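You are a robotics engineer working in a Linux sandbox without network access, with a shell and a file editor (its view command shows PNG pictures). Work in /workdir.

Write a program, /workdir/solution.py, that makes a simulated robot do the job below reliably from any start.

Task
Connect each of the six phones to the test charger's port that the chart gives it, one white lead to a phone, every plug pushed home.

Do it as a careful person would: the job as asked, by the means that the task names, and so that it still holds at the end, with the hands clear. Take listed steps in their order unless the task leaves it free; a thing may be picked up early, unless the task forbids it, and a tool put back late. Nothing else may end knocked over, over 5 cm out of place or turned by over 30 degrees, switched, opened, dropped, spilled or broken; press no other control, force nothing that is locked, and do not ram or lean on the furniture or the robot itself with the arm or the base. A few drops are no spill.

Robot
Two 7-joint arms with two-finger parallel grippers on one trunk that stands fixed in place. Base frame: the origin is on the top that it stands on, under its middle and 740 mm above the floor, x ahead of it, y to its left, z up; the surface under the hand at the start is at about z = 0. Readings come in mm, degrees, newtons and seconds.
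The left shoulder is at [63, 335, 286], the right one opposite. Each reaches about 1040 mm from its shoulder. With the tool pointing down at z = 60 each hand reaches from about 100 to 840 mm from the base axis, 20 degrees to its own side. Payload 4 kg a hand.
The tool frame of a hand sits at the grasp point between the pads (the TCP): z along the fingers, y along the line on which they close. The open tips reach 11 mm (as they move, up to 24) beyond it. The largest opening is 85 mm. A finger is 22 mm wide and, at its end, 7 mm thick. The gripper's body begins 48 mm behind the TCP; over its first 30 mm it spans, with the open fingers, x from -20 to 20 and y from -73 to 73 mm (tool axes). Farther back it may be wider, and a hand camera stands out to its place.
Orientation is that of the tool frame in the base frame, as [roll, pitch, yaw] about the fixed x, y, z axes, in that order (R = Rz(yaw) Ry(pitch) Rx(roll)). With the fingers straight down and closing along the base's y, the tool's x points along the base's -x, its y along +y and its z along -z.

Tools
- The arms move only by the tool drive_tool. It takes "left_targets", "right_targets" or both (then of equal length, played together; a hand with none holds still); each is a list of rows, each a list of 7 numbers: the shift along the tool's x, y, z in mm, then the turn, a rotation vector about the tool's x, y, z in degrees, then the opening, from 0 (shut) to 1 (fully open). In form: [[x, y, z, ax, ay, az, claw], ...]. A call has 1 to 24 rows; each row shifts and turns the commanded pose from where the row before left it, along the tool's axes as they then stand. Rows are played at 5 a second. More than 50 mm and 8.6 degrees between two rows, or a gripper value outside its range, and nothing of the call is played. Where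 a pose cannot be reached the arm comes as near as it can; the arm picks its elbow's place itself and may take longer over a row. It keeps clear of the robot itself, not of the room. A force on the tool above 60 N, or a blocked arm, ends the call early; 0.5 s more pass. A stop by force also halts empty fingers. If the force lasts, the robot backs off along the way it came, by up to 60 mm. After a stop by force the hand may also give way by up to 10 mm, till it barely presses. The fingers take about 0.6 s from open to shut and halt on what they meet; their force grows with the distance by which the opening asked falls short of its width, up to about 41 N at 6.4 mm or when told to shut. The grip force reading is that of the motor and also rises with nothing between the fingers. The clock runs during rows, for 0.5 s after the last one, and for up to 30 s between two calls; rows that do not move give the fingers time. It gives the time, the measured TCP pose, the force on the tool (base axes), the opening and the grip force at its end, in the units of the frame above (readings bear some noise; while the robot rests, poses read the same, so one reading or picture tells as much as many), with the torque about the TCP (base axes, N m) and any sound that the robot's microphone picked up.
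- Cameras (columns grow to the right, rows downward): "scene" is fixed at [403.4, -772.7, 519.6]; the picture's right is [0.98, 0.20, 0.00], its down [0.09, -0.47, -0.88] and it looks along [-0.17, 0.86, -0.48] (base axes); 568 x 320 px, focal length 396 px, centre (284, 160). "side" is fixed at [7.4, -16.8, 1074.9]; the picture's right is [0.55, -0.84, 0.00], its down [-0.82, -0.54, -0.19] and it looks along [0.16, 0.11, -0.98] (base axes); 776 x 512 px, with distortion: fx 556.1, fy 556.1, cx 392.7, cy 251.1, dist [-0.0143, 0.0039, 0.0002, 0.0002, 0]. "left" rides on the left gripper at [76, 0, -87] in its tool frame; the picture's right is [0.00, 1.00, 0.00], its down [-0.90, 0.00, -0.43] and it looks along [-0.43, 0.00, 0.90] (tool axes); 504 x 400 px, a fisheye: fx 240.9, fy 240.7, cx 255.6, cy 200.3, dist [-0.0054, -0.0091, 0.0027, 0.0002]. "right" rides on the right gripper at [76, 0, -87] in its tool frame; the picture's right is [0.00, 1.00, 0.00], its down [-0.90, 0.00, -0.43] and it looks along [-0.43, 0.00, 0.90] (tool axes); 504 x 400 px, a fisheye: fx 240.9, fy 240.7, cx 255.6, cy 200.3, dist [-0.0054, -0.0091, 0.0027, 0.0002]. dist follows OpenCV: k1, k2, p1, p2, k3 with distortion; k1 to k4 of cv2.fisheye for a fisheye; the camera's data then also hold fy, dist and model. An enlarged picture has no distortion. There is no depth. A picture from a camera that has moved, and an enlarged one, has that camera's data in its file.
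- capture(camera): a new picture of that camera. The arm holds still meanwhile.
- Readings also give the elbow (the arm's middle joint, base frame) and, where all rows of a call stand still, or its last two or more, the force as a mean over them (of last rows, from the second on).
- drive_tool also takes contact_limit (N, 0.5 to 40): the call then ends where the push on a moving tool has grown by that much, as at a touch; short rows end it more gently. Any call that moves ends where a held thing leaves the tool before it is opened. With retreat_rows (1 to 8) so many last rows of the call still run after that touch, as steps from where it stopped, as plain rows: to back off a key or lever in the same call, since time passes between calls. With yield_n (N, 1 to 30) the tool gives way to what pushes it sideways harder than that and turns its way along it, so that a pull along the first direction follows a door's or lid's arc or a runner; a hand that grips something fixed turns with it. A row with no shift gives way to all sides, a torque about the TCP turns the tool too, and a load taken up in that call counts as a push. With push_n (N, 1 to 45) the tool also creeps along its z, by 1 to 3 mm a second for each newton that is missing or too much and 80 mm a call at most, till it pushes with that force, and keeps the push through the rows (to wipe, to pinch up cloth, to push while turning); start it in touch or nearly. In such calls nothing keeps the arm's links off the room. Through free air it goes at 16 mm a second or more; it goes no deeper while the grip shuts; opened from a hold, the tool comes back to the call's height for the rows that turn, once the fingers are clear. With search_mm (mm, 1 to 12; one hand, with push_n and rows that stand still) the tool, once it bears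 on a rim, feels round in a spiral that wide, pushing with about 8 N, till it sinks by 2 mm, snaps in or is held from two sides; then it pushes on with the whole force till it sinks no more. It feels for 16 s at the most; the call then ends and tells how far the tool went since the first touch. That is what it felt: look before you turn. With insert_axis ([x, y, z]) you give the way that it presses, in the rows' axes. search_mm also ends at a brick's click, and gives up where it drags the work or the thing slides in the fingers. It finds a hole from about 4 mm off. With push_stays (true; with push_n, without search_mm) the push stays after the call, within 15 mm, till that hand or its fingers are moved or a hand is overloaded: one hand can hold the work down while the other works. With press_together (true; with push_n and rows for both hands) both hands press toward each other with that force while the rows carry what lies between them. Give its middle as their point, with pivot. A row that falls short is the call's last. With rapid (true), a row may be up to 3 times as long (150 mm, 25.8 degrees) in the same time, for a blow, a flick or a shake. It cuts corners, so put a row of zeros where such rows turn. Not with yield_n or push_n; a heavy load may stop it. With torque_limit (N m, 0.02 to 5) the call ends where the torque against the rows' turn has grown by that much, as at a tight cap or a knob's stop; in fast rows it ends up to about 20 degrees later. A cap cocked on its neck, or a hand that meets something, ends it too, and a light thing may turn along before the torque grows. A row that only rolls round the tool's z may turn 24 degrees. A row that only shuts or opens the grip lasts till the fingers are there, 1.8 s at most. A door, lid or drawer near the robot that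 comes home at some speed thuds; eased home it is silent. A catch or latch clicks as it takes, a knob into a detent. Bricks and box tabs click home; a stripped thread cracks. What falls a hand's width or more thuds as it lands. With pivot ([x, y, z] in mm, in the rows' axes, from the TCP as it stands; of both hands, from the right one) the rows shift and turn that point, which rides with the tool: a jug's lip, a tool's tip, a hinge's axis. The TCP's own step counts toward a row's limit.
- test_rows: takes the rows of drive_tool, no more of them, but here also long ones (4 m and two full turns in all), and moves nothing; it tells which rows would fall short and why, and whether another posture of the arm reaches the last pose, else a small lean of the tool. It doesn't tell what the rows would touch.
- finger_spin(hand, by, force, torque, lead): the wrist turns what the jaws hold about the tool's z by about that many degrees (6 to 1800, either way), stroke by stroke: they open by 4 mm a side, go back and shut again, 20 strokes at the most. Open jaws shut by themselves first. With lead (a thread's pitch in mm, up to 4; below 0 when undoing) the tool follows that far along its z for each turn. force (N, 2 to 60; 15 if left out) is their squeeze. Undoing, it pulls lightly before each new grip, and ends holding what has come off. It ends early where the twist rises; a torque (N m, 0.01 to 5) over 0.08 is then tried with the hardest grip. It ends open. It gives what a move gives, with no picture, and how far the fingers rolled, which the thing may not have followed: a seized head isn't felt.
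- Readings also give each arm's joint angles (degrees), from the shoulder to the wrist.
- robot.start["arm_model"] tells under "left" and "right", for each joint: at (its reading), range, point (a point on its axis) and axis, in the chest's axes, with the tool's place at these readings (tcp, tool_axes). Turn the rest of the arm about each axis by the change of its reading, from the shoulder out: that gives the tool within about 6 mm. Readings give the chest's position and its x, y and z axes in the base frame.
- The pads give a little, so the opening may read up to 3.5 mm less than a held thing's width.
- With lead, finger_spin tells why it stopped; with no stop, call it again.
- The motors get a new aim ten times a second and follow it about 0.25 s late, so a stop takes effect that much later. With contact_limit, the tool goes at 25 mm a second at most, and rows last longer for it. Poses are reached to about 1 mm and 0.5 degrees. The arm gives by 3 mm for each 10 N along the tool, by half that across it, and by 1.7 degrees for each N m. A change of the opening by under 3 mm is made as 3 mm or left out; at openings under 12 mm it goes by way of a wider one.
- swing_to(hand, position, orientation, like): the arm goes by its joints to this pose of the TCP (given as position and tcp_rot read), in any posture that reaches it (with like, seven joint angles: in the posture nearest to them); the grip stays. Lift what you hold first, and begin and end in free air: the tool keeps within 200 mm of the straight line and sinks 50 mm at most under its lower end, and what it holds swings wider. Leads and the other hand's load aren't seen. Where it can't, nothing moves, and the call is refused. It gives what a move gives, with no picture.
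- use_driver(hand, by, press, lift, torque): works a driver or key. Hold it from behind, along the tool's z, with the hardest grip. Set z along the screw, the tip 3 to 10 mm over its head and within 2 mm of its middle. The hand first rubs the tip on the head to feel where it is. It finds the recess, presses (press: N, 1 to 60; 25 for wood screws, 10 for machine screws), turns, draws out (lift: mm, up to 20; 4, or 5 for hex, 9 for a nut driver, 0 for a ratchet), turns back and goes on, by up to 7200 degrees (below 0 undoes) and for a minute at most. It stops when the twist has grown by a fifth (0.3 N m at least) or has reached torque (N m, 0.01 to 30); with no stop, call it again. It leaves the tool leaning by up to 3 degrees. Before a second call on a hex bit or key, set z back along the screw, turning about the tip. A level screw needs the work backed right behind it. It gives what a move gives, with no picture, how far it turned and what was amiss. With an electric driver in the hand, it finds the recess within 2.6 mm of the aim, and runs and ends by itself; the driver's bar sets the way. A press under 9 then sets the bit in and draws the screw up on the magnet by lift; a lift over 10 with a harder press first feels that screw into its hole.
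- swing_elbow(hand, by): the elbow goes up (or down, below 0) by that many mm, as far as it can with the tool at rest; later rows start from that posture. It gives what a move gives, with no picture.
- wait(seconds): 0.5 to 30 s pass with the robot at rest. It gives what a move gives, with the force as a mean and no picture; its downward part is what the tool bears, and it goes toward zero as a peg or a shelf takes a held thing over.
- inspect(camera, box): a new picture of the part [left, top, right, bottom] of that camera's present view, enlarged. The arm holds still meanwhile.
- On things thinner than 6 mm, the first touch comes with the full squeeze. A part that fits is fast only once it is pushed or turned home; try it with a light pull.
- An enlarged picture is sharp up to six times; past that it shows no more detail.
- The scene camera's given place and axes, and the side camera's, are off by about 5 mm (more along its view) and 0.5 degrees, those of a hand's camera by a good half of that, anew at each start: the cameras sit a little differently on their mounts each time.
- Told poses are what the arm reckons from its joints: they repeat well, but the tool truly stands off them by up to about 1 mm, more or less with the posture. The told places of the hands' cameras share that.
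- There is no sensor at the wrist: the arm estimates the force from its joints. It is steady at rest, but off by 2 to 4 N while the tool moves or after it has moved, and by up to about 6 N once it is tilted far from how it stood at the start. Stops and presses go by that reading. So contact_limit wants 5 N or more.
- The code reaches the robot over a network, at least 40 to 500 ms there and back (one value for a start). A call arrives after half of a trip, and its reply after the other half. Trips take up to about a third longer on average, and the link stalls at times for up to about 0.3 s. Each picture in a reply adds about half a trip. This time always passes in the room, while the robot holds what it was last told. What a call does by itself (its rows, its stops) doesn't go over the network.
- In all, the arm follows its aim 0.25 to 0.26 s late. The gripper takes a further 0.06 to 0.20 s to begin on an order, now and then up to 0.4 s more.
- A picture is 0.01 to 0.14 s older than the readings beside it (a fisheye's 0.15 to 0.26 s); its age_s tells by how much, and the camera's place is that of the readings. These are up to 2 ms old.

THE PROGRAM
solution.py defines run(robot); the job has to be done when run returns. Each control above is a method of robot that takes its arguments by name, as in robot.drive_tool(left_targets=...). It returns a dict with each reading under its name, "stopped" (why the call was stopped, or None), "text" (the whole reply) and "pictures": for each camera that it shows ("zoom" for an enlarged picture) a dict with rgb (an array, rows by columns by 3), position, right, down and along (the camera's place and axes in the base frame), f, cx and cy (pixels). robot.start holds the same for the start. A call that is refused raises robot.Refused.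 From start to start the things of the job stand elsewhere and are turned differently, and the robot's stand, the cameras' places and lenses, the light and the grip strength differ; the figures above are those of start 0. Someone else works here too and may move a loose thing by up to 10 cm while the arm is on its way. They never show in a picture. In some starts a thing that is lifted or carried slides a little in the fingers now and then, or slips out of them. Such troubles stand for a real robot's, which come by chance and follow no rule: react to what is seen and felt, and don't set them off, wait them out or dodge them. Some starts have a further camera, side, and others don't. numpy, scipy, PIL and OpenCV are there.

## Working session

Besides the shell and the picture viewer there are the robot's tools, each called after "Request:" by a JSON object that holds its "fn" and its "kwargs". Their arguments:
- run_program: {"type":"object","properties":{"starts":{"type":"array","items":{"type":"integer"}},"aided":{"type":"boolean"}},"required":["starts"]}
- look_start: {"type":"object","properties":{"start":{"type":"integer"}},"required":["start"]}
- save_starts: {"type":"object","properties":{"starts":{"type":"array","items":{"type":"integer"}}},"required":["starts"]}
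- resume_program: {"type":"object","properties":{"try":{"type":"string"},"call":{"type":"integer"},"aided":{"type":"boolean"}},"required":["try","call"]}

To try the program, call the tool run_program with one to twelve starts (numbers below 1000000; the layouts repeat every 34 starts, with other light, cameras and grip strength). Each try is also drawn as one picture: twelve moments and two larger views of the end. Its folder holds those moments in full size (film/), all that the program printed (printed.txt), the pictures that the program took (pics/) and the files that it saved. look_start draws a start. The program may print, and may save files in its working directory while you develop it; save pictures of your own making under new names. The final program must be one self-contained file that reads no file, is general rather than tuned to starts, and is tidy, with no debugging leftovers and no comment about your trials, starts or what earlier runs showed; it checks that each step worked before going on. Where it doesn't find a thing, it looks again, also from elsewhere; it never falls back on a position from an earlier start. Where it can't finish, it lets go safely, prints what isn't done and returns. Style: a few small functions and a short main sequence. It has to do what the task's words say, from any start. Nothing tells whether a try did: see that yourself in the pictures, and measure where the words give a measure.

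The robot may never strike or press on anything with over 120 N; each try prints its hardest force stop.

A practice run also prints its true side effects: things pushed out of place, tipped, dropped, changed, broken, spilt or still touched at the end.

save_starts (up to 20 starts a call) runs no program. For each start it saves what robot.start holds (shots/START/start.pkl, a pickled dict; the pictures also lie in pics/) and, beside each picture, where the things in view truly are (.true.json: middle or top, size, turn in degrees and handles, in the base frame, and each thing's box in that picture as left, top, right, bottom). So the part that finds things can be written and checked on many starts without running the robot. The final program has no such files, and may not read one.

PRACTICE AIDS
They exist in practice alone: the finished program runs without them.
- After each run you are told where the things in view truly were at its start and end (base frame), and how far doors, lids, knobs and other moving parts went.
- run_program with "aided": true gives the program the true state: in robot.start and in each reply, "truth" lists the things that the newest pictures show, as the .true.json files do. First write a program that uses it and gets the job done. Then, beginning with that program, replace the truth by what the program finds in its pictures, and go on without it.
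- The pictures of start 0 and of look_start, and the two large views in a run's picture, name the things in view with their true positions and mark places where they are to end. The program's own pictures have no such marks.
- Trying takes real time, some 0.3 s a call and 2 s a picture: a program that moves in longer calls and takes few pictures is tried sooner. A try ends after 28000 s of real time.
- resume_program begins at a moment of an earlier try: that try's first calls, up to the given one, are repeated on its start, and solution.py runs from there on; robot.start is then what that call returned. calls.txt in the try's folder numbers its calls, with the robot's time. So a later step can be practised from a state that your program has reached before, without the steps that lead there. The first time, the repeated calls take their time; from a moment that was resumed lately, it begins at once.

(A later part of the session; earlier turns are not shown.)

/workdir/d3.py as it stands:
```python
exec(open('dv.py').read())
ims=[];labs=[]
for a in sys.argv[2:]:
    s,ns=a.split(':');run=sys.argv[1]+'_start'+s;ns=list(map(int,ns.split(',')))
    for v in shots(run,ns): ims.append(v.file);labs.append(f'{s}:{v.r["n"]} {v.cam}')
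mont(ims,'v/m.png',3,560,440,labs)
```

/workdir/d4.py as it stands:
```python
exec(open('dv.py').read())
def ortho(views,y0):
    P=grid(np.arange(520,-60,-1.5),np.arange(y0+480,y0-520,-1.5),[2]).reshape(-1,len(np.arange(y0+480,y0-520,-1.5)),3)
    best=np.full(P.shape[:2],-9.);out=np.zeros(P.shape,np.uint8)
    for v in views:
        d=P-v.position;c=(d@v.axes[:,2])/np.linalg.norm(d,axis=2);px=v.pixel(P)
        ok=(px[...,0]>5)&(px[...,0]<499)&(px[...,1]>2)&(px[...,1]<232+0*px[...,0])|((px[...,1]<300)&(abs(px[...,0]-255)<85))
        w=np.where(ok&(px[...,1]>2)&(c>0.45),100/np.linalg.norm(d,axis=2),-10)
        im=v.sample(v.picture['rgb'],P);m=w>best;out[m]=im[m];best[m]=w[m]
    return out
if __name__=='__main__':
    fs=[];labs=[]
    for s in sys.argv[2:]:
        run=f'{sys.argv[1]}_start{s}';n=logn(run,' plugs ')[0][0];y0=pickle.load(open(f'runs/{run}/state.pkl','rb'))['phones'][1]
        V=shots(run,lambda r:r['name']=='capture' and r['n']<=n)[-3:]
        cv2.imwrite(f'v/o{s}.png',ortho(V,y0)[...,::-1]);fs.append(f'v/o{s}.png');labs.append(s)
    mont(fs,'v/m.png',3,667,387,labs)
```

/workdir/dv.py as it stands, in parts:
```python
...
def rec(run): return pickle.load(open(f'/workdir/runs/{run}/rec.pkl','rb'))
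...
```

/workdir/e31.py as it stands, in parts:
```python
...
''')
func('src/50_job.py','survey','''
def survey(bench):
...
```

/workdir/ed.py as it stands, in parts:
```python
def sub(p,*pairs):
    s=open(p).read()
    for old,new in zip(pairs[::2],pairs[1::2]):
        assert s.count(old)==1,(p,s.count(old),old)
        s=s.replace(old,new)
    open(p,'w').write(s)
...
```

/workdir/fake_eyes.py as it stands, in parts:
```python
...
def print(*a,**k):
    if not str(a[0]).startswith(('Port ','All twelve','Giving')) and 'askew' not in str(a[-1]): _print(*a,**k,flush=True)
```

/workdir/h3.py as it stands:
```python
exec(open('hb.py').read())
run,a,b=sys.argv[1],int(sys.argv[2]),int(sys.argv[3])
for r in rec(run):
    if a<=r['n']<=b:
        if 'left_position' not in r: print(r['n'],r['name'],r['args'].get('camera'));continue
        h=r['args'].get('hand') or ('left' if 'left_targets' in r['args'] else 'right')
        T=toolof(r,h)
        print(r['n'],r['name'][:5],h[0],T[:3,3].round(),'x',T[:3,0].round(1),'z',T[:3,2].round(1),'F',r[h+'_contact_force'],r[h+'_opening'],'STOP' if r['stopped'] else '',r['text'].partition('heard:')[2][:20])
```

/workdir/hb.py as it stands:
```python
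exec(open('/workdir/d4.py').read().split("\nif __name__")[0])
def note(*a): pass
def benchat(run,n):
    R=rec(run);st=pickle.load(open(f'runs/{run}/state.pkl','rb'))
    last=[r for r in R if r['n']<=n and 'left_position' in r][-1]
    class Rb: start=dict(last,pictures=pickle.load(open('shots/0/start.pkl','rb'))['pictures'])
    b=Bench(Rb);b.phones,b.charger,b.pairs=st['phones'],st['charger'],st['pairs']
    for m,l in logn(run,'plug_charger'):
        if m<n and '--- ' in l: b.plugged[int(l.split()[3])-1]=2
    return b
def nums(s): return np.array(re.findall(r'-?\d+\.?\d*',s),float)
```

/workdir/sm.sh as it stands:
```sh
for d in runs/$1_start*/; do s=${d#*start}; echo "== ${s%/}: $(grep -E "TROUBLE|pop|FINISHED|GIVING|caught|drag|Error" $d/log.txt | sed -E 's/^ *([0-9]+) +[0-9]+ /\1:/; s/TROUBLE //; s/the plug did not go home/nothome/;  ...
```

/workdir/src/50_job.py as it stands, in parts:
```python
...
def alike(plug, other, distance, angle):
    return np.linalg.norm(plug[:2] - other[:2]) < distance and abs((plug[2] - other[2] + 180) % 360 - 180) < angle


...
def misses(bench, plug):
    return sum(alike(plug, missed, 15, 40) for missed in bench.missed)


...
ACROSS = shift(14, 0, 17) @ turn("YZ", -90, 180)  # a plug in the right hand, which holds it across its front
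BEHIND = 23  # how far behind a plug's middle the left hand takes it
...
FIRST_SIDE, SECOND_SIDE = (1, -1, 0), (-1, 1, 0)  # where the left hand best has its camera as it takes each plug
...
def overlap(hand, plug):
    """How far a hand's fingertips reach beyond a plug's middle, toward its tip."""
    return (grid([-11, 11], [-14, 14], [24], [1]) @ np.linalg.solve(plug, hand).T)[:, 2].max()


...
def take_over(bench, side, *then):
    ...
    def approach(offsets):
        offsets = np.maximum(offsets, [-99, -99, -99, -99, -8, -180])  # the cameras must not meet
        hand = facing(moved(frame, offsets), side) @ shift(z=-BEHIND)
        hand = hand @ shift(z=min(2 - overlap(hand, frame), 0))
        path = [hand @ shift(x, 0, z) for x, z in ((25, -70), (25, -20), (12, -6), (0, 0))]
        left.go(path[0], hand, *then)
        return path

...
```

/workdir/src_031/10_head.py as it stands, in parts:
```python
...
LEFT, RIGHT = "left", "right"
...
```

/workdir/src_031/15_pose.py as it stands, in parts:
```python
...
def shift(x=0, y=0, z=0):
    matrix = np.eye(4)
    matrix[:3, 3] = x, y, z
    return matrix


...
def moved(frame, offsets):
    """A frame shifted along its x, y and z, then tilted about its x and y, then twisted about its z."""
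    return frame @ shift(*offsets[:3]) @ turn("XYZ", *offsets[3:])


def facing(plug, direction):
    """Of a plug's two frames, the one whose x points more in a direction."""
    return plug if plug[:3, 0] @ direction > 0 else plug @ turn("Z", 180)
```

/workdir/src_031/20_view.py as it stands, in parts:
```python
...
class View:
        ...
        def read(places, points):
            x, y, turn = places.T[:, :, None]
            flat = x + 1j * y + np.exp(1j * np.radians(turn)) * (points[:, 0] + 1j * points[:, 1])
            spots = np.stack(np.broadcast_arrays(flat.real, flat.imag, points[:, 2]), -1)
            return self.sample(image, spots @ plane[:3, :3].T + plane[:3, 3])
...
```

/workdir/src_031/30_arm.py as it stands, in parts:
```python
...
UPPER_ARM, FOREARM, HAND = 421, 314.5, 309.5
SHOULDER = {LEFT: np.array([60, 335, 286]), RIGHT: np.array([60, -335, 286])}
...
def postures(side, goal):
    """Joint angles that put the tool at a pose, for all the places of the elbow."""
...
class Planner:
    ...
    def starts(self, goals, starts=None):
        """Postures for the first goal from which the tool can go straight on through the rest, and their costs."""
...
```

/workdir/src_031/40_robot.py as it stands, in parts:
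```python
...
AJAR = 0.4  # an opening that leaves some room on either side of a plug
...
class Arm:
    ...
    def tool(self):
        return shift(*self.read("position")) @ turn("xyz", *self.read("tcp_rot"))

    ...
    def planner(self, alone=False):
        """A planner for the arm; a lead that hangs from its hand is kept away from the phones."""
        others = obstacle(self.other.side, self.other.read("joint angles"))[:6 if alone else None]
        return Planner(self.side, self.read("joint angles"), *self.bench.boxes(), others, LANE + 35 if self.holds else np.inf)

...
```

View /workdir/v/m.png

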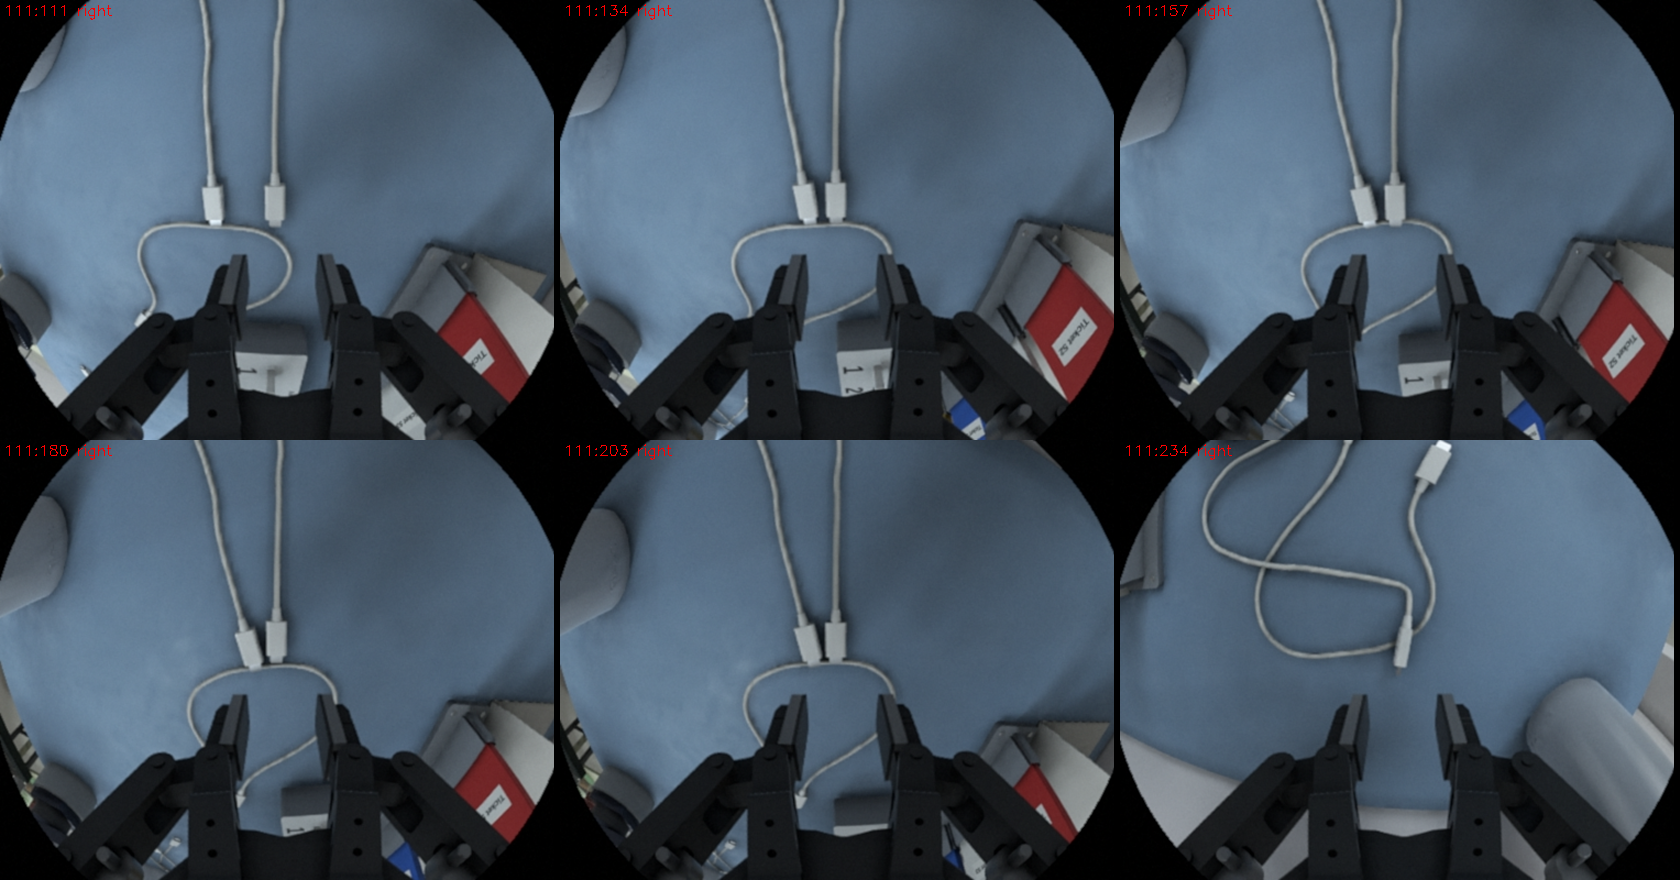

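```bash
cd /workdir; cat > h12.py <<'E'
exec(open('hb.py').read())
b=benchat('031_start111',244);frame=b.right.tool@ACROSS;b.left.claw=AJAR
P=b.left.planner()
for x in(0,3.4,-5):
  out=[]
  for p in range(-8,41,3):
    hand=facing(moved(frame,[x,0,0,0,p,90]),FIRST_SIDE)@shift(z=-BEHIND);hand=hand@shift(z=min(2-overlap(hand,frame),0))
    path=[hand@shift(x,0,z) for x,z in((25,-70),(25,-20),(12,-6),(0,0))]
    out.append(f'{p}:{len(postures(LEFT,path[0]))}/{len(P.starts([path[0],hand])[0])}')
  print(x,*out)
print(np.linalg.norm(path[0][:3,3]-HAND*path[0][:3,2]-SHOULDER[LEFT]))
E
python3 h12.py; grep -h "held by right" runs/0{28,30,31}_start*/log.txt | sed 's/.*\] \[//' | awk '{print int($5/5+100.5)*5-500}' | sort -n | uniq -c | tr '\n' ' '
```

```text
0 -8:49/7 -5:48/8 -2:48/7 1:46/5 4:44/5 7:42/6 10:40/6 13:40/0 16:39/0 19:41/0 22:42/0 25:42/0 28:42/0 31:42/0 34:42/0 37:46/0 40:46/0
3.4 -8:49/7 -5:48/8 -2:46/7 1:46/5 4:44/5 7:42/6 10:42/6 13:42/0 16:41/0 19:41/0 22:41/0 25:40/0 28:44/0 31:42/0 34:44/0 37:46/0 40:46/0
-5 -8:49/7 -5:48/8 -2:48/7 1:44/5 4:40/4 7:40/6 10:40/6 13:39/0 16:39/0 19:39/0 22:40/0 25:44/0 28:42/0 31:44/0 34:44/0 37:46/0 40:46/0
441.0524400332679
      1 -30       1 -25       4 -15       5 -10      35 -5     373 0       8 5       4 10       4 15 
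```

```bash
cd /workdir; python3 - <<'E'
from ed import *
sub('src/50_job.py','''        offsets = np.maximum(offsets, [-99, -99, -99, -99, -8, -180])  # the cameras must not meet
        hand = facing(moved(frame, offsets), side) @ shift(z=-BEHIND)
''','''        lean = np.clip(offsets[4], -8, 9)  # there is no room for the arm and its camera to follow more
        hand = facing(moved(frame, [*offsets[:4], lean, offsets[5]]), side) @ shift(z=-BEHIND)
''','alike(plug, missed, 15, 40)','alike(plug, missed, 30, 40)')
E
python3 build.py dev; cp -r src src_032; timeout 500 python3 fake.py 21 26 -t | tail -5
```

```text
1350 lines
21 [475.  -7.   0.] [369.  -0.  12.] 10 T 946 cpu 57 r r r r r r
26 [469.  95.   0.] [387.  92.   6.] 10 T 991 cpu 59 l r r r r r
```

Request:
{"fn": "run_program", "kwargs": {"starts": [122,123,125,128,129,130,131,132,133,134,135,143]}}

```text
start 122: the program ran to its end; ended at 1338 s after 635 calls; force stops 0; side effects: none; picture: runs/032_start122/film.png
truly, at the start (base frame, mm): white charging lead middle [27.0, 154.0, 2.0]; charging lead plug middle [78.0, 57.0, 4.0], turned 39.0 degrees; charging lead plug middle [111.0, 83.0, 4.0], turned 39.0 degrees; white charging lead middle [188.0, 261.0, 2.0]; charging lead plug middle [157.0, 155.0, 4.0], turned -5.0 degrees; charging lead plug middle [199.0, 151.0, 4.0], turned -5.0 degrees; white charging lead middle [426.0, 291.0, 2.0]; charging lead plug middle [367.0, 198.0, 4.0], turned -22.0 degrees; charging lead plug middle [406.0, 183.0, 4.0], turned -22.0 degrees; white charging lead middle [198.0, -203.0, 3.0]; charging lead plug middle [194.0, -94.0, 4.0], turned -10.0 degrees; charging lead plug middle [235.0, -101.0, 4.0], turned -10.0 degrees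; white charging lead middle [209.0, -303.0, 2.0]; charging lead plug middle [179.0, -197.0, 4.0], turned 5.0 degrees; charging lead plug middle [221.0, -194.0, 4.0], turned 5.0 degrees; white charging lead middle [348.0, -301.0, 2.0]
truly, at the end (base frame, mm): white charging lead middle [403.0, 56.0, 108.0]; charging lead plug middle [376.0, -22.0, 52.0], turned -98.0 degrees; charging lead plug middle [467.0, 35.0, 159.0], turned 88.0 degrees; white charging lead middle [404.0, 168.0, 111.0]; charging lead plug middle [388.0, 62.0, 51.0], turned -96.0 degrees; charging lead plug middle [467.0, 195.0, 159.0], turned 90.0 degrees; white charging lead middle [438.0, 168.0, 122.0]; charging lead plug middle [394.0, 104.0, 51.0], turned -96.0 degrees; charging lead plug middle [468.0, 115.0, 159.0], turned 87.0 degrees; white charging lead middle [427.0, -56.0, 122.0]; charging lead plug middle [467.0, -125.0, 159.0], turned -92.0 degrees; charging lead plug middle [364.0, -105.0, 52.0], turned 82.0 degrees; white charging lead middle [440.0, -120.0, 109.0]; charging lead plug middle [467.0, -205.0, 159.0], turned -90.0 degrees; charging lead plug middle [370.0, -63.0, 51.0], turned 82.0 degrees; white charging lead middle [430.0, 42.0, 134.0]

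start 123: the program ran to its end; ended at 1329 s after 643 calls; force stops 0; side effects: none; picture: runs/032_start123/film.png
truly, at the start (base frame, mm): white charging lead middle [89.0, 173.0, 2.0]; charging lead plug middle [119.0, 67.0, 4.0], turned 27.0 degrees; charging lead plug middle [157.0, 86.0, 4.0], turned 27.0 degrees; white charging lead middle [163.0, 206.0, 2.0]; charging lead plug middle [205.0, 104.0, 4.0], turned 33.0 degrees; charging lead plug middle [240.0, 127.0, 4.0], turned 33.0 degrees; white charging lead middle [401.0, 322.0, 2.0]; charging lead plug middle [373.0, 216.0, 4.0], turned -4.0 degrees; charging lead plug middle [415.0, 213.0, 4.0], turned -4.0 degrees; white charging lead middle [139.0, -199.0, 2.0]; charging lead plug middle [117.0, -91.0, 4.0], turned 1.0 degrees; charging lead plug middle [159.0, -91.0, 4.0], turned 1.0 degrees; white charging lead middle [281.0, -235.0, 2.0]; charging lead plug middle [234.0, -135.0, 4.0], turned 14.0 degrees; charging lead plug middle [275.0, -125.0, 4.0], turned 14.0 degrees; white charging lead middle [426.0, -317.0, 2.0]
truly, at the end (base frame, mm): white charging lead middle [388.0, 64.0, 132.0]; charging lead plug middle [364.0, -20.0, 51.0], turned -77.0 degrees; charging lead plug middle [467.0, 35.0, 159.0], turned 87.0 degrees; white charging lead middle [423.0, 95.0, 165.0]; charging lead plug middle [467.0, 195.0, 159.0], turned 93.0 degrees; charging lead plug middle [349.0, 63.0, 51.0], turned -80.0 degrees; white charging lead middle [420.0, 60.0, 119.0]; charging lead plug middle [467.0, 115.0, 159.0], turned 93.0 degrees; charging lead plug middle [341.0, 104.0, 51.0], turned -80.0 degrees; white charging lead middle [438.0, -115.0, 111.0]; charging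 lead plug middle [467.0, -204.0, 160.0], turned -92.0 degrees; charging lead plug middle [373.0, -61.0, 51.0], turned 101.0 degrees; white charging lead middle [431.0, -51.0, 135.0]; charging lead plug middle [467.0, -125.0, 159.0], turned -93.0 degrees; charging lead plug middle [380.0, -102.0, 51.0], turned 101.0 degrees; white charging lead middle [422.0, 39.0, 127.0]

start 125: the program ran to its end; ended at 1318 s after 550 calls; force stops 0; side effects: none; picture: runs/032_start125/film.png
truly, at the start (base frame, mm): white charging lead middle [221.0, 196.0, 4.0]; charging lead plug middle [166.0, 105.0, 4.0], turned -25.0 degrees; charging lead plug middle [204.0, 88.0, 4.0], turned -25.0 degrees; white charging lead middle [220.0, 286.0, 2.0]; charging lead plug middle [191.0, 180.0, 4.0], turned -4.0 degrees; charging lead plug middle [233.0, 177.0, 4.0], turned -4.0 degrees; white charging lead middle [321.0, 277.0, 2.0]; charging lead plug middle [327.0, 167.0, 4.0], turned 14.0 degrees; charging lead plug middle [367.0, 177.0, 4.0], turned 14.0 degrees; white charging lead middle [185.0, -176.0, 2.0]; charging lead plug middle [126.0, -82.0, 4.0], turned 21.0 degrees; charging lead plug middle [165.0, -67.0, 4.0], turned 21.0 degrees; white charging lead middle [267.0, -240.0, 2.0]; charging lead plug middle [221.0, -140.0, 4.0], turned 14.0 degrees; charging lead plug middle [262.0, -130.0, 4.0], turned 14.0 degrees; white charging lead middle [367.0, -336.0, 2.0]
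truly, at the end (base frame, mm): white charging lead middle [390.0, 47.0, 106.0]; charging lead plug middle [354.0, -36.0, 51.0], turned -99.0 degrees; charging lead plug middle [467.0, 35.0, 159.0], turned 89.0 degrees; white charging lead middle [396.0, 158.0, 113.0]; charging lead plug middle [368.0, 47.0, 51.0], turned -97.0 degrees; charging lead plug middle [467.0, 195.0, 159.0], turned 91.0 degrees; white charging lead middle [423.0, 158.0, 118.0]; charging lead plug middle [375.0, 89.0, 51.0], turned -97.0 degrees; charging lead plug middle [467.0, 115.0, 159.0], turned 87.0 degrees; white charging lead middle [423.0, -101.0, 139.0]; charging lead plug middle [467.0, -204.0, 159.0], turned -90.0 degrees; charging lead plug middle [347.0, -77.0, 51.0], turned 82.0 degrees; white charging lead middle [415.0, -69.0, 122.0]; charging lead plug middle [467.0, -125.0, 159.0], turned -93.0 degrees; charging lead plug middle [340.0, -119.0, 51.0], turned 81.0 degrees; white charging lead middle [428.0, 37.0, 143.0]

start 128: the program ran to its end; ended at 1319 s after 589 calls; force stops 0; side effects: none; picture: runs/032_start128/film.png
truly, at the start (base frame, mm): white charging lead middle [255.0, 316.0, 5.0]; charging lead plug middle [181.0, 237.0, 4.0], turned -32.0 degrees; charging lead plug middle [216.0, 214.0, 4.0], turned -32.0 degrees; white charging lead middle [241.0, 400.0, 2.0]; charging lead plug middle [273.0, 295.0, 4.0], turned 28.0 degrees; charging lead plug middle [310.0, 315.0, 4.0], turned 28.0 degrees; white charging lead middle [401.0, 429.0, 2.0]; charging lead plug middle [374.0, 322.0, 4.0], turned -3.0 degrees; charging lead plug middle [416.0, 320.0, 4.0], turned -3.0 degrees; white charging lead middle [133.0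, -174.0, 2.0]; charging lead plug middle [148.0, -65.0, 4.0], turned -19.0 degrees; charging lead plug middle [188.0, -79.0, 4.0], turned -19.0 degrees; white charging lead middle [298.0, -228.0, 3.0]; charging lead plug middle [275.0, -123.0, 4.0], turned 5.0 degrees; charging lead plug middle [312.0, -117.0, 4.0], turned -3.0 degrees; white charging lead middle [346.0, -240.0, 3.0]
truly, at the end (base frame, mm): white charging lead middle [399.0, 148.0, 105.0]; charging lead plug middle [388.0, 69.0, 51.0], turned -82.0 degrees; charging lead plug middle [467.0, 135.0, 159.0], turned 88.0 degrees; white charging lead middle [398.0, 260.0, 112.0]; charging lead plug middle [379.0, 152.0, 51.0], turned -81.0 degrees; charging lead plug middle [467.0, 295.0, 159.0], turned 89.0 degrees; white charging lead middle [432.0, 151.0, 134.0]; charging lead plug middle [467.0, 215.0, 159.0], turned 93.0 degrees; charging lead plug middle [375.0, 194.0, 51.0], turned -83.0 degrees; white charging lead middle [441.0, -11.0, 119.0]; charging lead plug middle [467.0, -104.0, 159.0], turned -91.0 degrees; charging lead plug middle [392.0, 27.0, 51.0], turned 97.0 degrees; white charging lead middle [434.0, 41.0, 131.0]; charging lead plug middle [396.0, -15.0, 51.0], turned -83.0 degrees; charging lead plug middle [467.0, -25.0, 159.0], turned 87.0 degrees; white charging lead middle [433.0, 35.0, 109.0]

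start 129: the program ran to its end; ended at 1361 s after 566 calls; force stops 0; side effects: none; picture: runs/032_start129/film.png
truly, at the start (base frame, mm): white charging lead middle [216.0, 221.0, 3.0]; charging lead plug middle [149.0, 139.0, 4.0], turned -33.0 degrees; charging lead plug middle [184.0, 116.0, 4.0], turned -33.0 degrees; white charging lead middle [244.0, 301.0, 2.0]; charging lead plug middle [224.0, 192.0, 4.0], turned 1.0 degrees; charging lead plug middle [266.0, 193.0, 4.0], turned 1.0 degrees; white charging lead middle [309.0, 319.0, 2.0]; charging lead plug middle [299.0, 210.0, 4.0], turned 6.0 degrees; charging lead plug middle [341.0, 214.0, 4.0], turned 6.0 degrees; white charging lead middle [272.0, -206.0, 2.0]; charging lead plug middle [238.0, -101.0, 4.0], turned 7.0 degrees; charging lead plug middle [280.0, -96.0, 4.0], turned 7.0 degrees; white charging lead middle [333.0, -337.0, 3.0]; charging lead plug middle [279.0, -241.0, 4.0], turned 18.0 degrees; charging lead plug middle [320.0, -227.0, 4.0], turned 18.0 degrees; white charging lead middle [408.0, -346.0, 9.0]
truly, at the end (base frame, mm): white charging lead middle [407.0, 55.0, 102.0]; charging lead plug middle [382.0, -23.0, 52.0], turned -98.0 degrees; charging lead plug middle [467.0, 36.0, 159.0], turned 87.0 degrees; white charging lead middle [407.0, 167.0, 110.0]; charging lead plug middle [395.0, 61.0, 51.0], turned -96.0 degrees; charging lead plug middle [467.0, 195.0, 159.0], turned 90.0 degrees; white charging lead middle [438.0, 168.0, 124.0]; charging lead plug middle [401.0, 102.0, 51.0], turned -96.0 degrees; charging lead plug middle [469.0, 115.0, 159.0], turned 87.0 degrees; white charging lead middle [438.0, -120.0, 115.0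]; charging lead plug middle [467.0, -205.0, 159.0], turned -92.0 degrees; charging lead plug middle [377.0, -64.0, 51.0], turned 82.0 degrees; white charging lead middle [425.0, -171.0, 121.0]; charging lead plug middle [370.0, -106.0, 51.0], turned 81.0 degrees; charging lead plug middle [467.0, -125.0, 159.0], turned -87.0 degrees; white charging lead middle [433.0, 42.0, 133.0]

start 130: the program ran to its end; ended at 1106 s after 477 calls; force stops 0; side effects: none; picture: runs/032_start130/film.png
truly, at the start (base frame, mm): white charging lead middle [330.0, 308.0, 5.0]; charging lead plug middle [272.0, 215.0, 4.0], turned -14.0 degrees; charging lead plug middle [313.0, 205.0, 4.0], turned -14.0 degrees; white charging lead middle [195.0, 354.0, 2.0]; charging lead plug middle [149.0, 254.0, 4.0], turned -14.0 degrees; charging lead plug middle [190.0, 244.0, 4.0], turned -14.0 degrees; white charging lead middle [303.0, 382.0, 2.0]; charging lead plug middle [329.0, 275.0, 4.0], turned 25.0 degrees; charging lead plug middle [367.0, 292.0, 4.0], turned 25.0 degrees; white charging lead middle [131.0, -188.0, 2.0]; charging lead plug middle [184.0, -91.0, 4.0], turned -40.0 degrees; charging lead plug middle [216.0, -118.0, 4.0], turned -39.0 degrees; white charging lead middle [252.0, -95.0, 2.0]; charging lead plug middle [197.0, 1.0, 4.0], turned 19.0 degrees; charging lead plug middle [237.0, 14.0, 4.0], turned 19.0 degrees; white charging lead middle [306.0, -195.0, 2.0]
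truly, at the end (base frame, mm): white charging lead middle [444.0, 195.0, 152.0]; charging lead plug middle [467.0, 295.0, 159.0], turned 93.0 degrees; charging lead plug middle [377.0, 161.0, 51.0], turned -87.0 degrees; white charging lead middle [403.0, 157.0, 128.0]; charging lead plug middle [380.0, 76.0, 51.0], turned -87.0 degrees; charging lead plug middle [468.0, 132.0, 160.0], turned 90.0 degrees; white charging lead middle [423.0, 268.0, 126.0]; charging lead plug middle [376.0, 203.0, 51.0], turned -86.0 degrees; charging lead plug middle [467.0, 215.0, 159.0], turned 87.0 degrees; white charging lead middle [131.0, -188.0, 2.0]; charging lead plug middle [182.0, -89.0, 4.0], turned -37.0 degrees; charging lead plug middle [216.0, -118.0, 4.0], turned -39.0 degrees; white charging lead middle [252.0, -95.0, 2.0]; charging lead plug middle [197.0, 1.0, 4.0], turned 19.0 degrees; charging lead plug middle [237.0, 14.0, 4.0], turned 19.0 degrees; white charging lead middle [407.0, 20.0, 94.0]

start 131: the program ran to its end; ended at 1374 s after 602 calls; force stops 0; side effects: none; picture: runs/032_start131/film.png
truly, at the start (base frame, mm): white charging lead middle [108.0, 198.0, 2.0]; charging lead plug middle [117.0, 89.0, 4.0], turned 16.0 degrees; charging lead plug middle [158.0, 100.0, 4.0], turned 16.0 degrees; white charging lead middle [277.0, 158.0, 2.0]; charging lead plug middle [227.0, 60.0, 4.0], turned -16.0 degrees; charging lead plug middle [267.0, 49.0, 4.0], turned -16.0 degrees; white charging lead middle [412.0, 297.0, 2.0]; charging lead plug middle [358.0, 201.0, 4.0], turned -18.0 degrees; charging lead plug middle [398.0, 188.0, 4.0], turned -18.0 degrees; white charging lead middle [171.0, -221.0, 5.0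]; charging lead plug middle [86.0, -151.0, 4.0], turned 36.0 degrees; charging lead plug middle [120.0, -126.0, 4.0], turned 36.0 degrees; white charging lead middle [185.0, -290.0, 2.0]; charging lead plug middle [165.0, -182.0, 4.0], turned -1.0 degrees; charging lead plug middle [207.0, -182.0, 4.0], turned -1.0 degrees; white charging lead middle [324.0, -296.0, 2.0]
truly, at the end (base frame, mm): white charging lead middle [382.0, 59.0, 123.0]; charging lead plug middle [352.0, -18.0, 51.0], turned -89.0 degrees; charging lead plug middle [467.0, 35.0, 159.0], turned 88.0 degrees; white charging lead middle [423.0, 94.0, 164.0]; charging lead plug middle [467.0, 195.0, 159.0], turned 93.0 degrees; charging lead plug middle [353.0, 66.0, 51.0], turned -91.0 degrees; white charging lead middle [414.0, 170.0, 125.0]; charging lead plug middle [353.0, 109.0, 51.0], turned -88.0 degrees; charging lead plug middle [467.0, 115.0, 159.0], turned 87.0 degrees; white charging lead middle [382.0, -165.0, 125.0]; charging lead plug middle [352.0, -60.0, 52.0], turned 91.0 degrees; charging lead plug middle [467.0, -205.0, 159.0], turned -87.0 degrees; white charging lead middle [422.0, -60.0, 118.0]; charging lead plug middle [467.0, -125.0, 159.0], turned -91.0 degrees; charging lead plug middle [352.0, -102.0, 51.0], turned 91.0 degrees; white charging lead middle [422.0, 41.0, 129.0]

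start 132: the program ran to its end; ended at 1404 s after 562 calls; force stops 0; side effects: none; picture: runs/032_start132/film.png
truly, at the start (base frame, mm): white charging lead middle [125.0, 452.0, 2.0]; charging lead plug middle [145.0, 344.0, 4.0], turned 22.0 degrees; charging lead plug middle [184.0, 360.0, 4.0], turned 22.0 degrees; white charging lead middle [257.0, 380.0, 3.0]; charging lead plug middle [199.0, 284.0, 4.0], turned 6.0 degrees; charging lead plug middle [241.0, 288.0, 4.0], turned 6.0 degrees; white charging lead middle [317.0, 526.0, 2.0]; charging lead plug middle [303.0, 416.0, 4.0], turned 4.0 degrees; charging lead plug middle [345.0, 419.0, 4.0], turned 4.0 degrees; white charging lead middle [212.0, -66.0, 2.0]; charging lead plug middle [191.0, 44.0, 4.0], turned 1.0 degrees; charging lead plug middle [233.0, 41.0, 4.0], turned -1.0 degrees; white charging lead middle [267.0, -142.0, 9.0]; charging lead plug middle [275.0, -33.0, 4.0], turned -18.0 degrees; charging lead plug middle [323.0, -47.0, 4.0], turned -22.0 degrees; white charging lead middle [416.0, -108.0, 2.0]
truly, at the end (base frame, mm): white charging lead middle [385.0, 253.0, 131.0]; charging lead plug middle [358.0, 166.0, 51.0], turned -80.0 degrees; charging lead plug middle [467.0, 235.0, 159.0], turned 87.0 degrees; white charging lead middle [393.0, 366.0, 116.0]; charging lead plug middle [345.0, 250.0, 51.0], turned -79.0 degrees; charging lead plug middle [467.0, 395.0, 159.0], turned 92.0 degrees; white charging lead middle [406.0, 361.0, 114.0]; charging lead plug middle [339.0, 292.0, 52.0], turned -81.0 degrees; charging lead plug middle [466.0, 316.0, 159.0], turned 88.0 degrees; white charging lead middle [395.0, 25.0, 114.0]; charging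 lead plug middle [364.0, 125.0, 51.0], turned 99.0 degrees; charging lead plug middle [467.0, -5.0, 159.0], turned -89.0 degrees; white charging lead middle [428.0, 139.0, 124.0]; charging lead plug middle [467.0, 76.0, 159.0], turned -93.0 degrees; charging lead plug middle [371.0, 83.0, 51.0], turned 100.0 degrees; white charging lead middle [420.0, 235.0, 132.0]

start 133: the program ran to its end; ended at 1316 s after 586 calls; force stops 0; side effects: none; picture: runs/032_start133/film.png
truly, at the start (base frame, mm): white charging lead middle [149.0, 166.0, 2.0]; charging lead plug middle [143.0, 56.0, 4.0], turned 8.0 degrees; charging lead plug middle [184.0, 61.0, 4.0], turned 8.0 degrees; white charging lead middle [214.0, 212.0, 2.0]; charging lead plug middle [238.0, 105.0, 4.0], turned 24.0 degrees; charging lead plug middle [277.0, 122.0, 4.0], turned 24.0 degrees; white charging lead middle [410.0, 323.0, 2.0]; charging lead plug middle [344.0, 235.0, 4.0], turned -26.0 degrees; charging lead plug middle [382.0, 217.0, 4.0], turned -26.0 degrees; white charging lead middle [148.0, -236.0, 2.0]; charging lead plug middle [95.0, -139.0, 4.0], turned 18.0 degrees; charging lead plug middle [135.0, -126.0, 4.0], turned 18.0 degrees; white charging lead middle [282.0, -233.0, 2.0]; charging lead plug middle [202.0, -156.0, 4.0], turned 36.0 degrees; charging lead plug middle [237.0, -133.0, 4.0], turned 34.0 degrees; white charging lead middle [391.0, -327.0, 2.0]
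truly, at the end (base frame, mm): white charging lead middle [400.0, 56.0, 121.0]; charging lead plug middle [383.0, -26.0, 51.0], turned -86.0 degrees; charging lead plug middle [467.0, 35.0, 159.0], turned 88.0 degrees; white charging lead middle [436.0, 95.0, 170.0]; charging lead plug middle [467.0, 196.0, 160.0], turned 93.0 degrees; charging lead plug middle [379.0, 58.0, 51.0], turned -88.0 degrees; white charging lead middle [424.0, 169.0, 125.0]; charging lead plug middle [377.0, 102.0, 52.0], turned -87.0 degrees; charging lead plug middle [467.0, 115.0, 159.0], turned 87.0 degrees; white charging lead middle [414.0, -127.0, 108.0]; charging lead plug middle [467.0, -204.0, 159.0], turned -92.0 degrees; charging lead plug middle [385.0, -67.0, 51.0], turned 93.0 degrees; white charging lead middle [434.0, -172.0, 123.0]; charging lead plug middle [387.0, -110.0, 51.0], turned 93.0 degrees; charging lead plug middle [467.0, -125.0, 159.0], turned -87.0 degrees; white charging lead middle [429.0, 41.0, 130.0]

start 134: the program ran to its end; ended at 1376 s after 580 calls; force stops 0; side effects: none; picture: runs/032_start134/film.png
truly, at the start (base frame, mm): white charging lead middle [95.0, 166.0, 2.0]; charging lead plug middle [141.0, 65.0, 4.0], turned 35.0 degrees; charging lead plug middle [175.0, 90.0, 4.0], turned 35.0 degrees; white charging lead middle [242.0, 218.0, 2.0]; charging lead plug middle [231.0, 109.0, 4.0], turned 6.0 degrees; charging lead plug middle [273.0, 113.0, 4.0], turned 6.0 degrees; white charging lead middle [320.0, 288.0, 2.0]; charging lead plug middle [313.0, 178.0, 4.0], turned 8.0 degrees; charging lead plug middle [355.0, 184.0, 4.0], turned 8.0 degrees; white charging lead middle [220.0, -318.0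, 2.0]; charging lead plug middle [207.0, -208.0, 4.0], turned -4.0 degrees; charging lead plug middle [249.0, -211.0, 4.0], turned -4.0 degrees; white charging lead middle [204.0, -216.0, 3.0]; charging lead plug middle [165.0, -113.0, 4.0], turned 10.0 degrees; charging lead plug middle [206.0, -105.0, 4.0], turned 10.0 degrees; white charging lead middle [366.0, -332.0, 2.0]
truly, at the end (base frame, mm): white charging lead middle [400.0, 55.0, 119.0]; charging lead plug middle [370.0, -33.0, 51.0], turned -95.0 degrees; charging lead plug middle [467.0, 35.0, 159.0], turned 88.0 degrees; white charging lead middle [440.0, 92.0, 169.0]; charging lead plug middle [467.0, 195.0, 159.0], turned 93.0 degrees; charging lead plug middle [381.0, 51.0, 51.0], turned -97.0 degrees; white charging lead middle [427.0, 162.0, 120.0]; charging lead plug middle [386.0, 92.0, 51.0], turned -95.0 degrees; charging lead plug middle [467.0, 115.0, 159.0], turned 87.0 degrees; white charging lead middle [425.0, -63.0, 118.0]; charging lead plug middle [467.0, -125.0, 159.0], turned -92.0 degrees; charging lead plug middle [359.0, -117.0, 51.0], turned 83.0 degrees; white charging lead middle [393.0, -176.0, 114.0]; charging lead plug middle [364.0, -75.0, 51.0], turned 83.0 degrees; charging lead plug middle [467.0, -205.0, 159.0], turned -88.0 degrees; white charging lead middle [428.0, 40.0, 156.0]

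start 135: the program ran to its end; ended at 1589 s after 643 calls; force stops 0; side effects: none; picture: runs/032_start135/film.png
truly, at the start (base frame, mm): white charging lead middle [194.0, 292.0, 2.0]; charging lead plug middle [120.0, 211.0, 4.0], turned -31.0 degrees; charging lead plug middle [156.0, 189.0, 4.0], turned -31.0 degrees; white charging lead middle [302.0, 345.0, 2.0]; charging lead plug middle [224.0, 271.0, 4.0], turned -34.0 degrees; charging lead plug middle [255.0, 242.0, 4.0], turned -34.0 degrees; white charging lead middle [385.0, 354.0, 2.0]; charging lead plug middle [336.0, 254.0, 4.0], turned -15.0 degrees; charging lead plug middle [376.0, 247.0, 4.0], turned -13.0 degrees; white charging lead middle [224.0, -184.0, 3.0]; charging lead plug middle [188.0, -79.0, 4.0], turned 9.0 degrees; charging lead plug middle [230.0, -74.0, 4.0], turned 8.0 degrees; white charging lead middle [213.0, -259.0, 3.0]; charging lead plug middle [180.0, -153.0, 4.0], turned 5.0 degrees; charging lead plug middle [221.0, -150.0, 4.0], turned 5.0 degrees; white charging lead middle [260.0, -244.0, 4.0]
truly, at the end (base frame, mm): white charging lead middle [355.0, 117.0, 107.0]; charging lead plug middle [330.0, 45.0, 51.0], turned -92.0 degrees; charging lead plug middle [417.0, 86.0, 160.0], turned 88.0 degrees; white charging lead middle [389.0, 149.0, 170.0]; charging lead plug middle [417.0, 245.0, 159.0], turned 93.0 degrees; charging lead plug middle [335.0, 130.0, 51.0], turned -93.0 degrees; white charging lead middle [384.0, 111.0, 118.0]; charging lead plug middle [417.0, 165.0, 159.0], turned 93.0 degrees; charging lead plug middle [336.0, 172.0, 51.0], turned -95.0 degrees; white charging lead middle [378.0, -50.0,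 119.0]; charging lead plug middle [328.0, 3.0, 51.0], turned 88.0 degrees; charging lead plug middle [417.0, -154.0, 159.0], turned -92.0 degrees; white charging lead middle [387.0, 89.0, 112.0]; charging lead plug middle [417.0, 5.0, 159.0], turned -93.0 degrees; charging lead plug middle [332.0, 88.0, 51.0], turned 89.0 degrees; white charging lead middle [390.0, -7.0, 111.0]

start 143: the program ran to its end; ended at 1310 s after 560 calls; force stops 0; side effects: none; picture: runs/032_start143/film.png
truly, at the start (base frame, mm): white charging lead middle [184.0, 178.0, 2.0]; charging lead plug middle [116.0, 91.0, 4.0], turned -27.0 degrees; charging lead plug middle [154.0, 72.0, 4.0], turned -27.0 degrees; white charging lead middle [285.0, 164.0, 4.0]; charging lead plug middle [226.0, 69.0, 4.0], turned 11.0 degrees; charging lead plug middle [267.0, 77.0, 4.0], turned 11.0 degrees; white charging lead middle [337.0, 237.0, 2.0]; charging lead plug middle [253.0, 165.0, 4.0], turned -38.0 degrees; charging lead plug middle [286.0, 139.0, 4.0], turned -39.0 degrees; white charging lead middle [224.0, -227.0, 2.0]; charging lead plug middle [191.0, -122.0, 4.0], turned 7.0 degrees; charging lead plug middle [233.0, -117.0, 4.0], turned 7.0 degrees; white charging lead middle [319.0, -232.0, 2.0]; charging lead plug middle [283.0, -128.0, 4.0], turned 8.0 degrees; charging lead plug middle [324.0, -122.0, 4.0], turned 8.0 degrees; white charging lead middle [405.0, -316.0, 2.0]
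truly, at the end (base frame, mm): white charging lead middle [397.0, 160.0, 115.0]; charging lead plug middle [387.0, 49.0, 51.0], turned -85.0 degrees; charging lead plug middle [467.0, 195.0, 159.0], turned 89.0 degrees; white charging lead middle [401.0, 58.0, 116.0]; charging lead plug middle [467.0, 35.0, 159.0], turned 89.0 degrees; charging lead plug middle [417.0, -25.0, 49.0], turned 135.0 degrees; white charging lead middle [425.0, 163.0, 121.0]; charging lead plug middle [385.0, 91.0, 51.0], turned -86.0 degrees; charging lead plug middle [467.0, 115.0, 159.0], turned 87.0 degrees; white charging lead middle [446.0, -123.0, 111.0]; charging lead plug middle [467.0, -205.0, 159.0], turned -92.0 degrees; charging lead plug middle [393.0, -77.0, 51.0], turned 93.0 degrees; white charging lead middle [437.0, -59.0, 128.0]; charging lead plug middle [467.0, -125.0, 159.0], turned -93.0 degrees; charging lead plug middle [395.0, -120.0, 51.0], turned 93.0 degrees; white charging lead middle [432.0, 32.0, 124.0]
```

```bash
cd /workdir; bash sm.sh 032 20
```

```text
== 122: 154:2 plug_phone nothome|172:2 plug_phone nothome|217:2 plug_charger nothome|633:FIN (2 2 2 2 2 2) 0|
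== 123: 91:1 plug_charger nothome|176:2 plug_phone nothome|553:5 plug_phone askew|642:FIN (2 2 2 2 2 2) 0|
== 125: 550:FIN (2 2 2 2 2 2) 0|
== 128: 202:2 plug_charger nothome|589:FIN (2 2 2 2 2 2) 0|
== 129: 565:FIN (2 2 2 2 2 2) 0|
== 130: 351:3 plug_charger stopped in row 4 (left hand): the held thing left t|359:3 regain_second_plug the second plug was not found within reach|364:3 regain_second_plug the second plug was not found within reach|369:3 regain_second_plug the second plug was not found within reach|374:3 regain_second_plug the second plug was not found within reach|379:3 regain_second_plug the second plug was not found within reach|384:3 regain_second_plug the second plug was not found within reach|389:3 regain_second_plug the second plug was not found within reach|394:3 regain_second_plug the second plug was not found within reach|399:3 regain_second_plug the second plug was not found within reach|404:3 regain_second_plug the second plug was not found within reach|409:3 regain_second_plug the second plug was not found within reach|414:3 regain_second_plug the second plug was not found within reach|419:3 regain_second_plug the second plug was not found within reach|424:3 regain_second_plug the second plug was not found within reach|429:3 regain_second_plug the second plug was not found within reach|434:3 regain_second_plug the second plug was not found within reach|439:3 regain_second_plug the second plug was not found within reach|444:3 regain_second_plug the second plug was not found within reach|449:3 regain_second_plug the second plug was not found within reach|
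== 131: 599:FIN (2 2 2 2 2 2) 0|
== 132: 562:FIN (2 2 2 2 2 2) 0|
== 133: 583:FIN (2 2 2 2 2 2) 0|
== 134: 578:FIN (2 2 2 2 2 2) 0|
== 135: 475:6 plug_charger nothome|520:drag|617:5 plug_charger nothome|642:FIN (2 2 2 2 2 2) 0|
== 143: 274:  ! drive_tool None heard: pop|559:FIN (2 2 2 2 2 2) 1|
```

```bash
cd /workdir; awk '$1>=325 && $1<=366' runs/032_start130/log.txt | cut -c1-170; python3 h3.py 032_start130 338 358; echo; awk '$1>=245 && $1<=280' runs/032_start143/log.txt | cut -c1-170;  python3 h3.py 032_start143 262 277
```

```text
327   795 socket [468.4 55.1 146.5] 2.22
327   795 held 23.04 0.33 -0.04 1.30
329   798 held 23.20 0.21 0.07 1.30
333   802 close [-0.13 0.13 0.00] 2.61
336   806 touch [0.11 0.96 -6.2]
337   807 pushed 14 [1.11 0.96 -5.4]
338   809   ! drive_tool  heard: snap
338   809 pushed 20 [0.51 0.66 -1.20]
341   817 --- 3 pass_second_plug
345   827 held by right [7.7] [3.3 0.55 -0.09 -0.93 -1.8 90.0] 0.73
348   833 closed left [12.9]
350   836 --- 3 plug_charger
351   838   ! drive_tool stopped in row 4 (left hand): the held thing left the tool; the commanded pose is now the measured one heard: thud
351   838 TROUBLE 3 plug_charger stopped in row 4 (left hand): the held thing left the tool; the commanded pose is now the measured one
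353   841 --- 3 regain_second_plug
359   865 regain ([316.8 98.6 111.8])
359   865 TROUBLE 3 regain_second_plug the second plug was not found within reach
361   872 --- 3 regain_second_plug
364   875 regain ([316.1 97.0 108.7])
364   875 TROUBLE 3 regain_second_plug the second plug was not found within reach
366   882 --- 3 regain_second_plug
338 drive l [469.  55. 183.] x [ 1. -0. -0.] z [-0.  0. -1.] F [-1.1, 0.1, 15.7] 12.9   snap
339 drive l [468.  55. 182.] x [ 1. -0. -0.] z [-0.  0. -1.] F [-1.2, 0.3, 1.6] 33.9  
340 drive l [466.  58. 223.] x [ 1. -0. -0.] z [-0.  0. -1.] F [-0.5, -0.3, -0.5] 33.9  
341 drive l [468.  55. 290.] x [ 1. -0. -0.] z [-0.  0. -1.] F [-0.2, 0.7, -0.1] 33.9  
342 swing l [404. -24. 360.] x [ 0.3 -0.9  0.4] z [ 0.2 -0.3 -0.9] F [-1.8, 1.5, 0.6] 33.6  
343 swing l [242.  33. 218.] x [-1. -0.  0.] z [ 0. -0. -1.] F [-0.7, 0.0, 0.5] 33.9  
344 inspect left
345 inspect right
346 drive l [244.  26. 218.] x [-1. -0.  0.] z [-0.  0. -1.] F [0.2, 0.8, -0.1] 33.6  
347 drive l [268.  29. 148.] x [-1. -0.  0.] z [-0.  0. -1.] F [-0.7, -1.1, -0.1] 33.6  
348 drive l [267.  28. 148.] x [-1. -0.  0.] z [-0.  0. -1.] F [-0.7, -2.4, -0.2] 12.9  
349 drive r [268.  16. 111.] x [0. 0. 1.] z [-0.  1. -0.] F [1.5, 1.3, -3.5] 33.9  
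350 drive r [ 268. -164.  110.] x [-0. -0.  1.] z [-0.  1.  0.] F [0.1, 0.9, -2.1] 33.9  
351 drive l [377. 115. 143.] x [-1. -0.  0.] z [-0. -0. -1.] F [-0.4, -0.9, 0.3] 0.0 STOP  thud
stopped in row
352 wait r [ 268. -164.  110.] x [ 0. -0.  1.] z [-0.  1.  0.] F [-0.1, 0.7, -1.8] 33.9  
353 drive l [377. 115. 143.] x [-1. -0.  0.] z [-0. -0. -1.] F [0.3, -0.6, -0.2] 33.9  
354 swing r [ 466. -199.  306.] x [0.2 0.8 0.6] z [ 0.8  0.2 -0.6] F [0.9, -0.2, 0.1] 33.9  
355 swing r [ 420. -335.  420.] x [0.9 0.  0.3] z [ 0.3 -0.  -0.9] F [0.9, -1.0, 0.4] 33.9  
356 drive l [377. 115. 143.] x [-1. -0.  0.] z [-0. -0. -1.] F [0.4, -0.6, -0.3] 85.0  
357 swing l [240.  65. 457.] x [-0.1 -0.9  0.3] z [ 0.  -0.3 -0.9] F [-1.4, 0.3, -0.4] 85.0  
358 swing l [265.  16. 300.] x [ 1. -0.  0.] z [-0. -0. -1.] F [0.0, 0.1, 1.0] 85.0  

245   611 touch [0.19 0.56 -4.9]
246   613   ! drive_tool  heard: snap
246   613 pushed 14 [0.23 0.56 -0.70]
249   621 --- 4 pass_second_plug
253   631 held by right [7.6] [-0.21 -0.05 0.68 -0.60 -31.8 90.0] 0.56
256   636 closed left [14.5]
258   640 --- 4 plug_charger
260   641 charger [387.9 -17.8 4.0] 5.30
262   643 socket [389.7 -35.6 38.5] 1.92
262   643 held 25.59 0.33 -1.52 0.89
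264   646 held 24.92 0.78 -1.67 0.90
268   650 close [-0.08 -0.19 0.00] 3.09
271   653 touch [-0.24 0.05 -6.4]
272   655   ! drive_tool  heard: snap
272   655 pushed 14 [-0.26 -0.94 -0.42]
274   658   ! drive_tool None heard: pop
278   671 --- 3 take_lead
262 inspect left
263 drive l [391. -50.  91.] x [-1.  -0.1  0. ] z [-0. -0. -1.] F [-1.2, 0.7, -0.1] 13.2  
264 drive l [392. -50.  82.] x [-1.  -0.1  0. ] z [-0.  0. -1.] F [-0.8, -0.3, 0.1] 13.2 STOP 
265 drive l [392. -50.  84.] x [-1.  -0.1  0. ] z [-0.  0. -1.] F [-0.5, 1.0, -0.1] 13.2  
266 drive l [390. -23.  84.] x [-1.  -0.1  0. ] z [-0.  0. -1.] F [0.8, -0.6, -1.2] 13.2  
267 drive l [396. -36.  84.] x [-1.  -0.1  0. ] z [-0. -0. -1.] F [-0.5, -0.3, 0.5] 13.2  
268 inspect left
269 drive l [390. -35.  85.] x [-1.  -0.1  0. ] z [-0.  0. -1.] F [-0.2, 0.0, -0.4] 13.2  
270 drive l [392. -35.  84.] x [-1.  -0.1  0. ] z [-0. -0. -1.] F [-0.7, 0.3, -1.2] 13.2  
271 drive l [392. -35.  82.] x [-1.  -0.1  0. ] z [-0. -0. -1.] F [-2.1, -0.6, 0.1] 13.2 STOP 
272 drive l [391. -36.  76.] x [-1.  -0.1  0. ] z [-0. -0. -1.] F [-2.2, 0.9, 9.8] 13.2   snap
273 drive l [391. -36.  75.] x [-1.  -0.1  0. ] z [-0. -0. -1.] F [-1.2, -1.7, -2.0] 33.6  
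274 drive l [391. -35. 120.] x [-1.  -0.1  0. ] z [-0.  0. -1.] F [-0.8, -0.2, -1.1] 34.0   pop
275 drive l [390. -36. 191.] x [-1.  -0.1  0. ] z [-0.  0. -1.] F [-1.4, -0.4, -1.4] 34.0  
276 drive l [390. -36. 264.] x [-1.  -0.1  0. ] z [-0.  0. -1.] F [-1.2, 0.4, -0.5] 34.0  
277 drive l [390. -36. 290.] x [-1.  -0.1  0. ] z [-0.  0. -1.] F [-0.6, 0.7, -0.6] 34.0  
```

```bash
cd /workdir; python3 - <<'E'
exec(open('hb.py').read())
for run,a,b in(('032_start143',250,292),('032_start130',343,372)):
    print([(r['n'],r['name'],r['args'].get('camera')) for r in rec(run) if a<=r['n']<=b and 'camera' in r['args']])
E
python3 d3.py 032 143:252,253,260,262,268,278,282,286,290
```

```text
[(252, 'inspect', 'left'), (253, 'inspect', 'right'), (260, 'capture', 'left'), (262, 'inspect', 'left'), (268, 'inspect', 'left'), (278, 'capture', 'side'), (283, 'capture', 'left'), (288, 'capture', 'right'), (291, 'capture', 'right')]
[(344, 'inspect', 'left'), (345, 'inspect', 'right'), (359, 'capture', 'left'), (364, 'capture', 'left'), (369, 'capture', 'left')]
```

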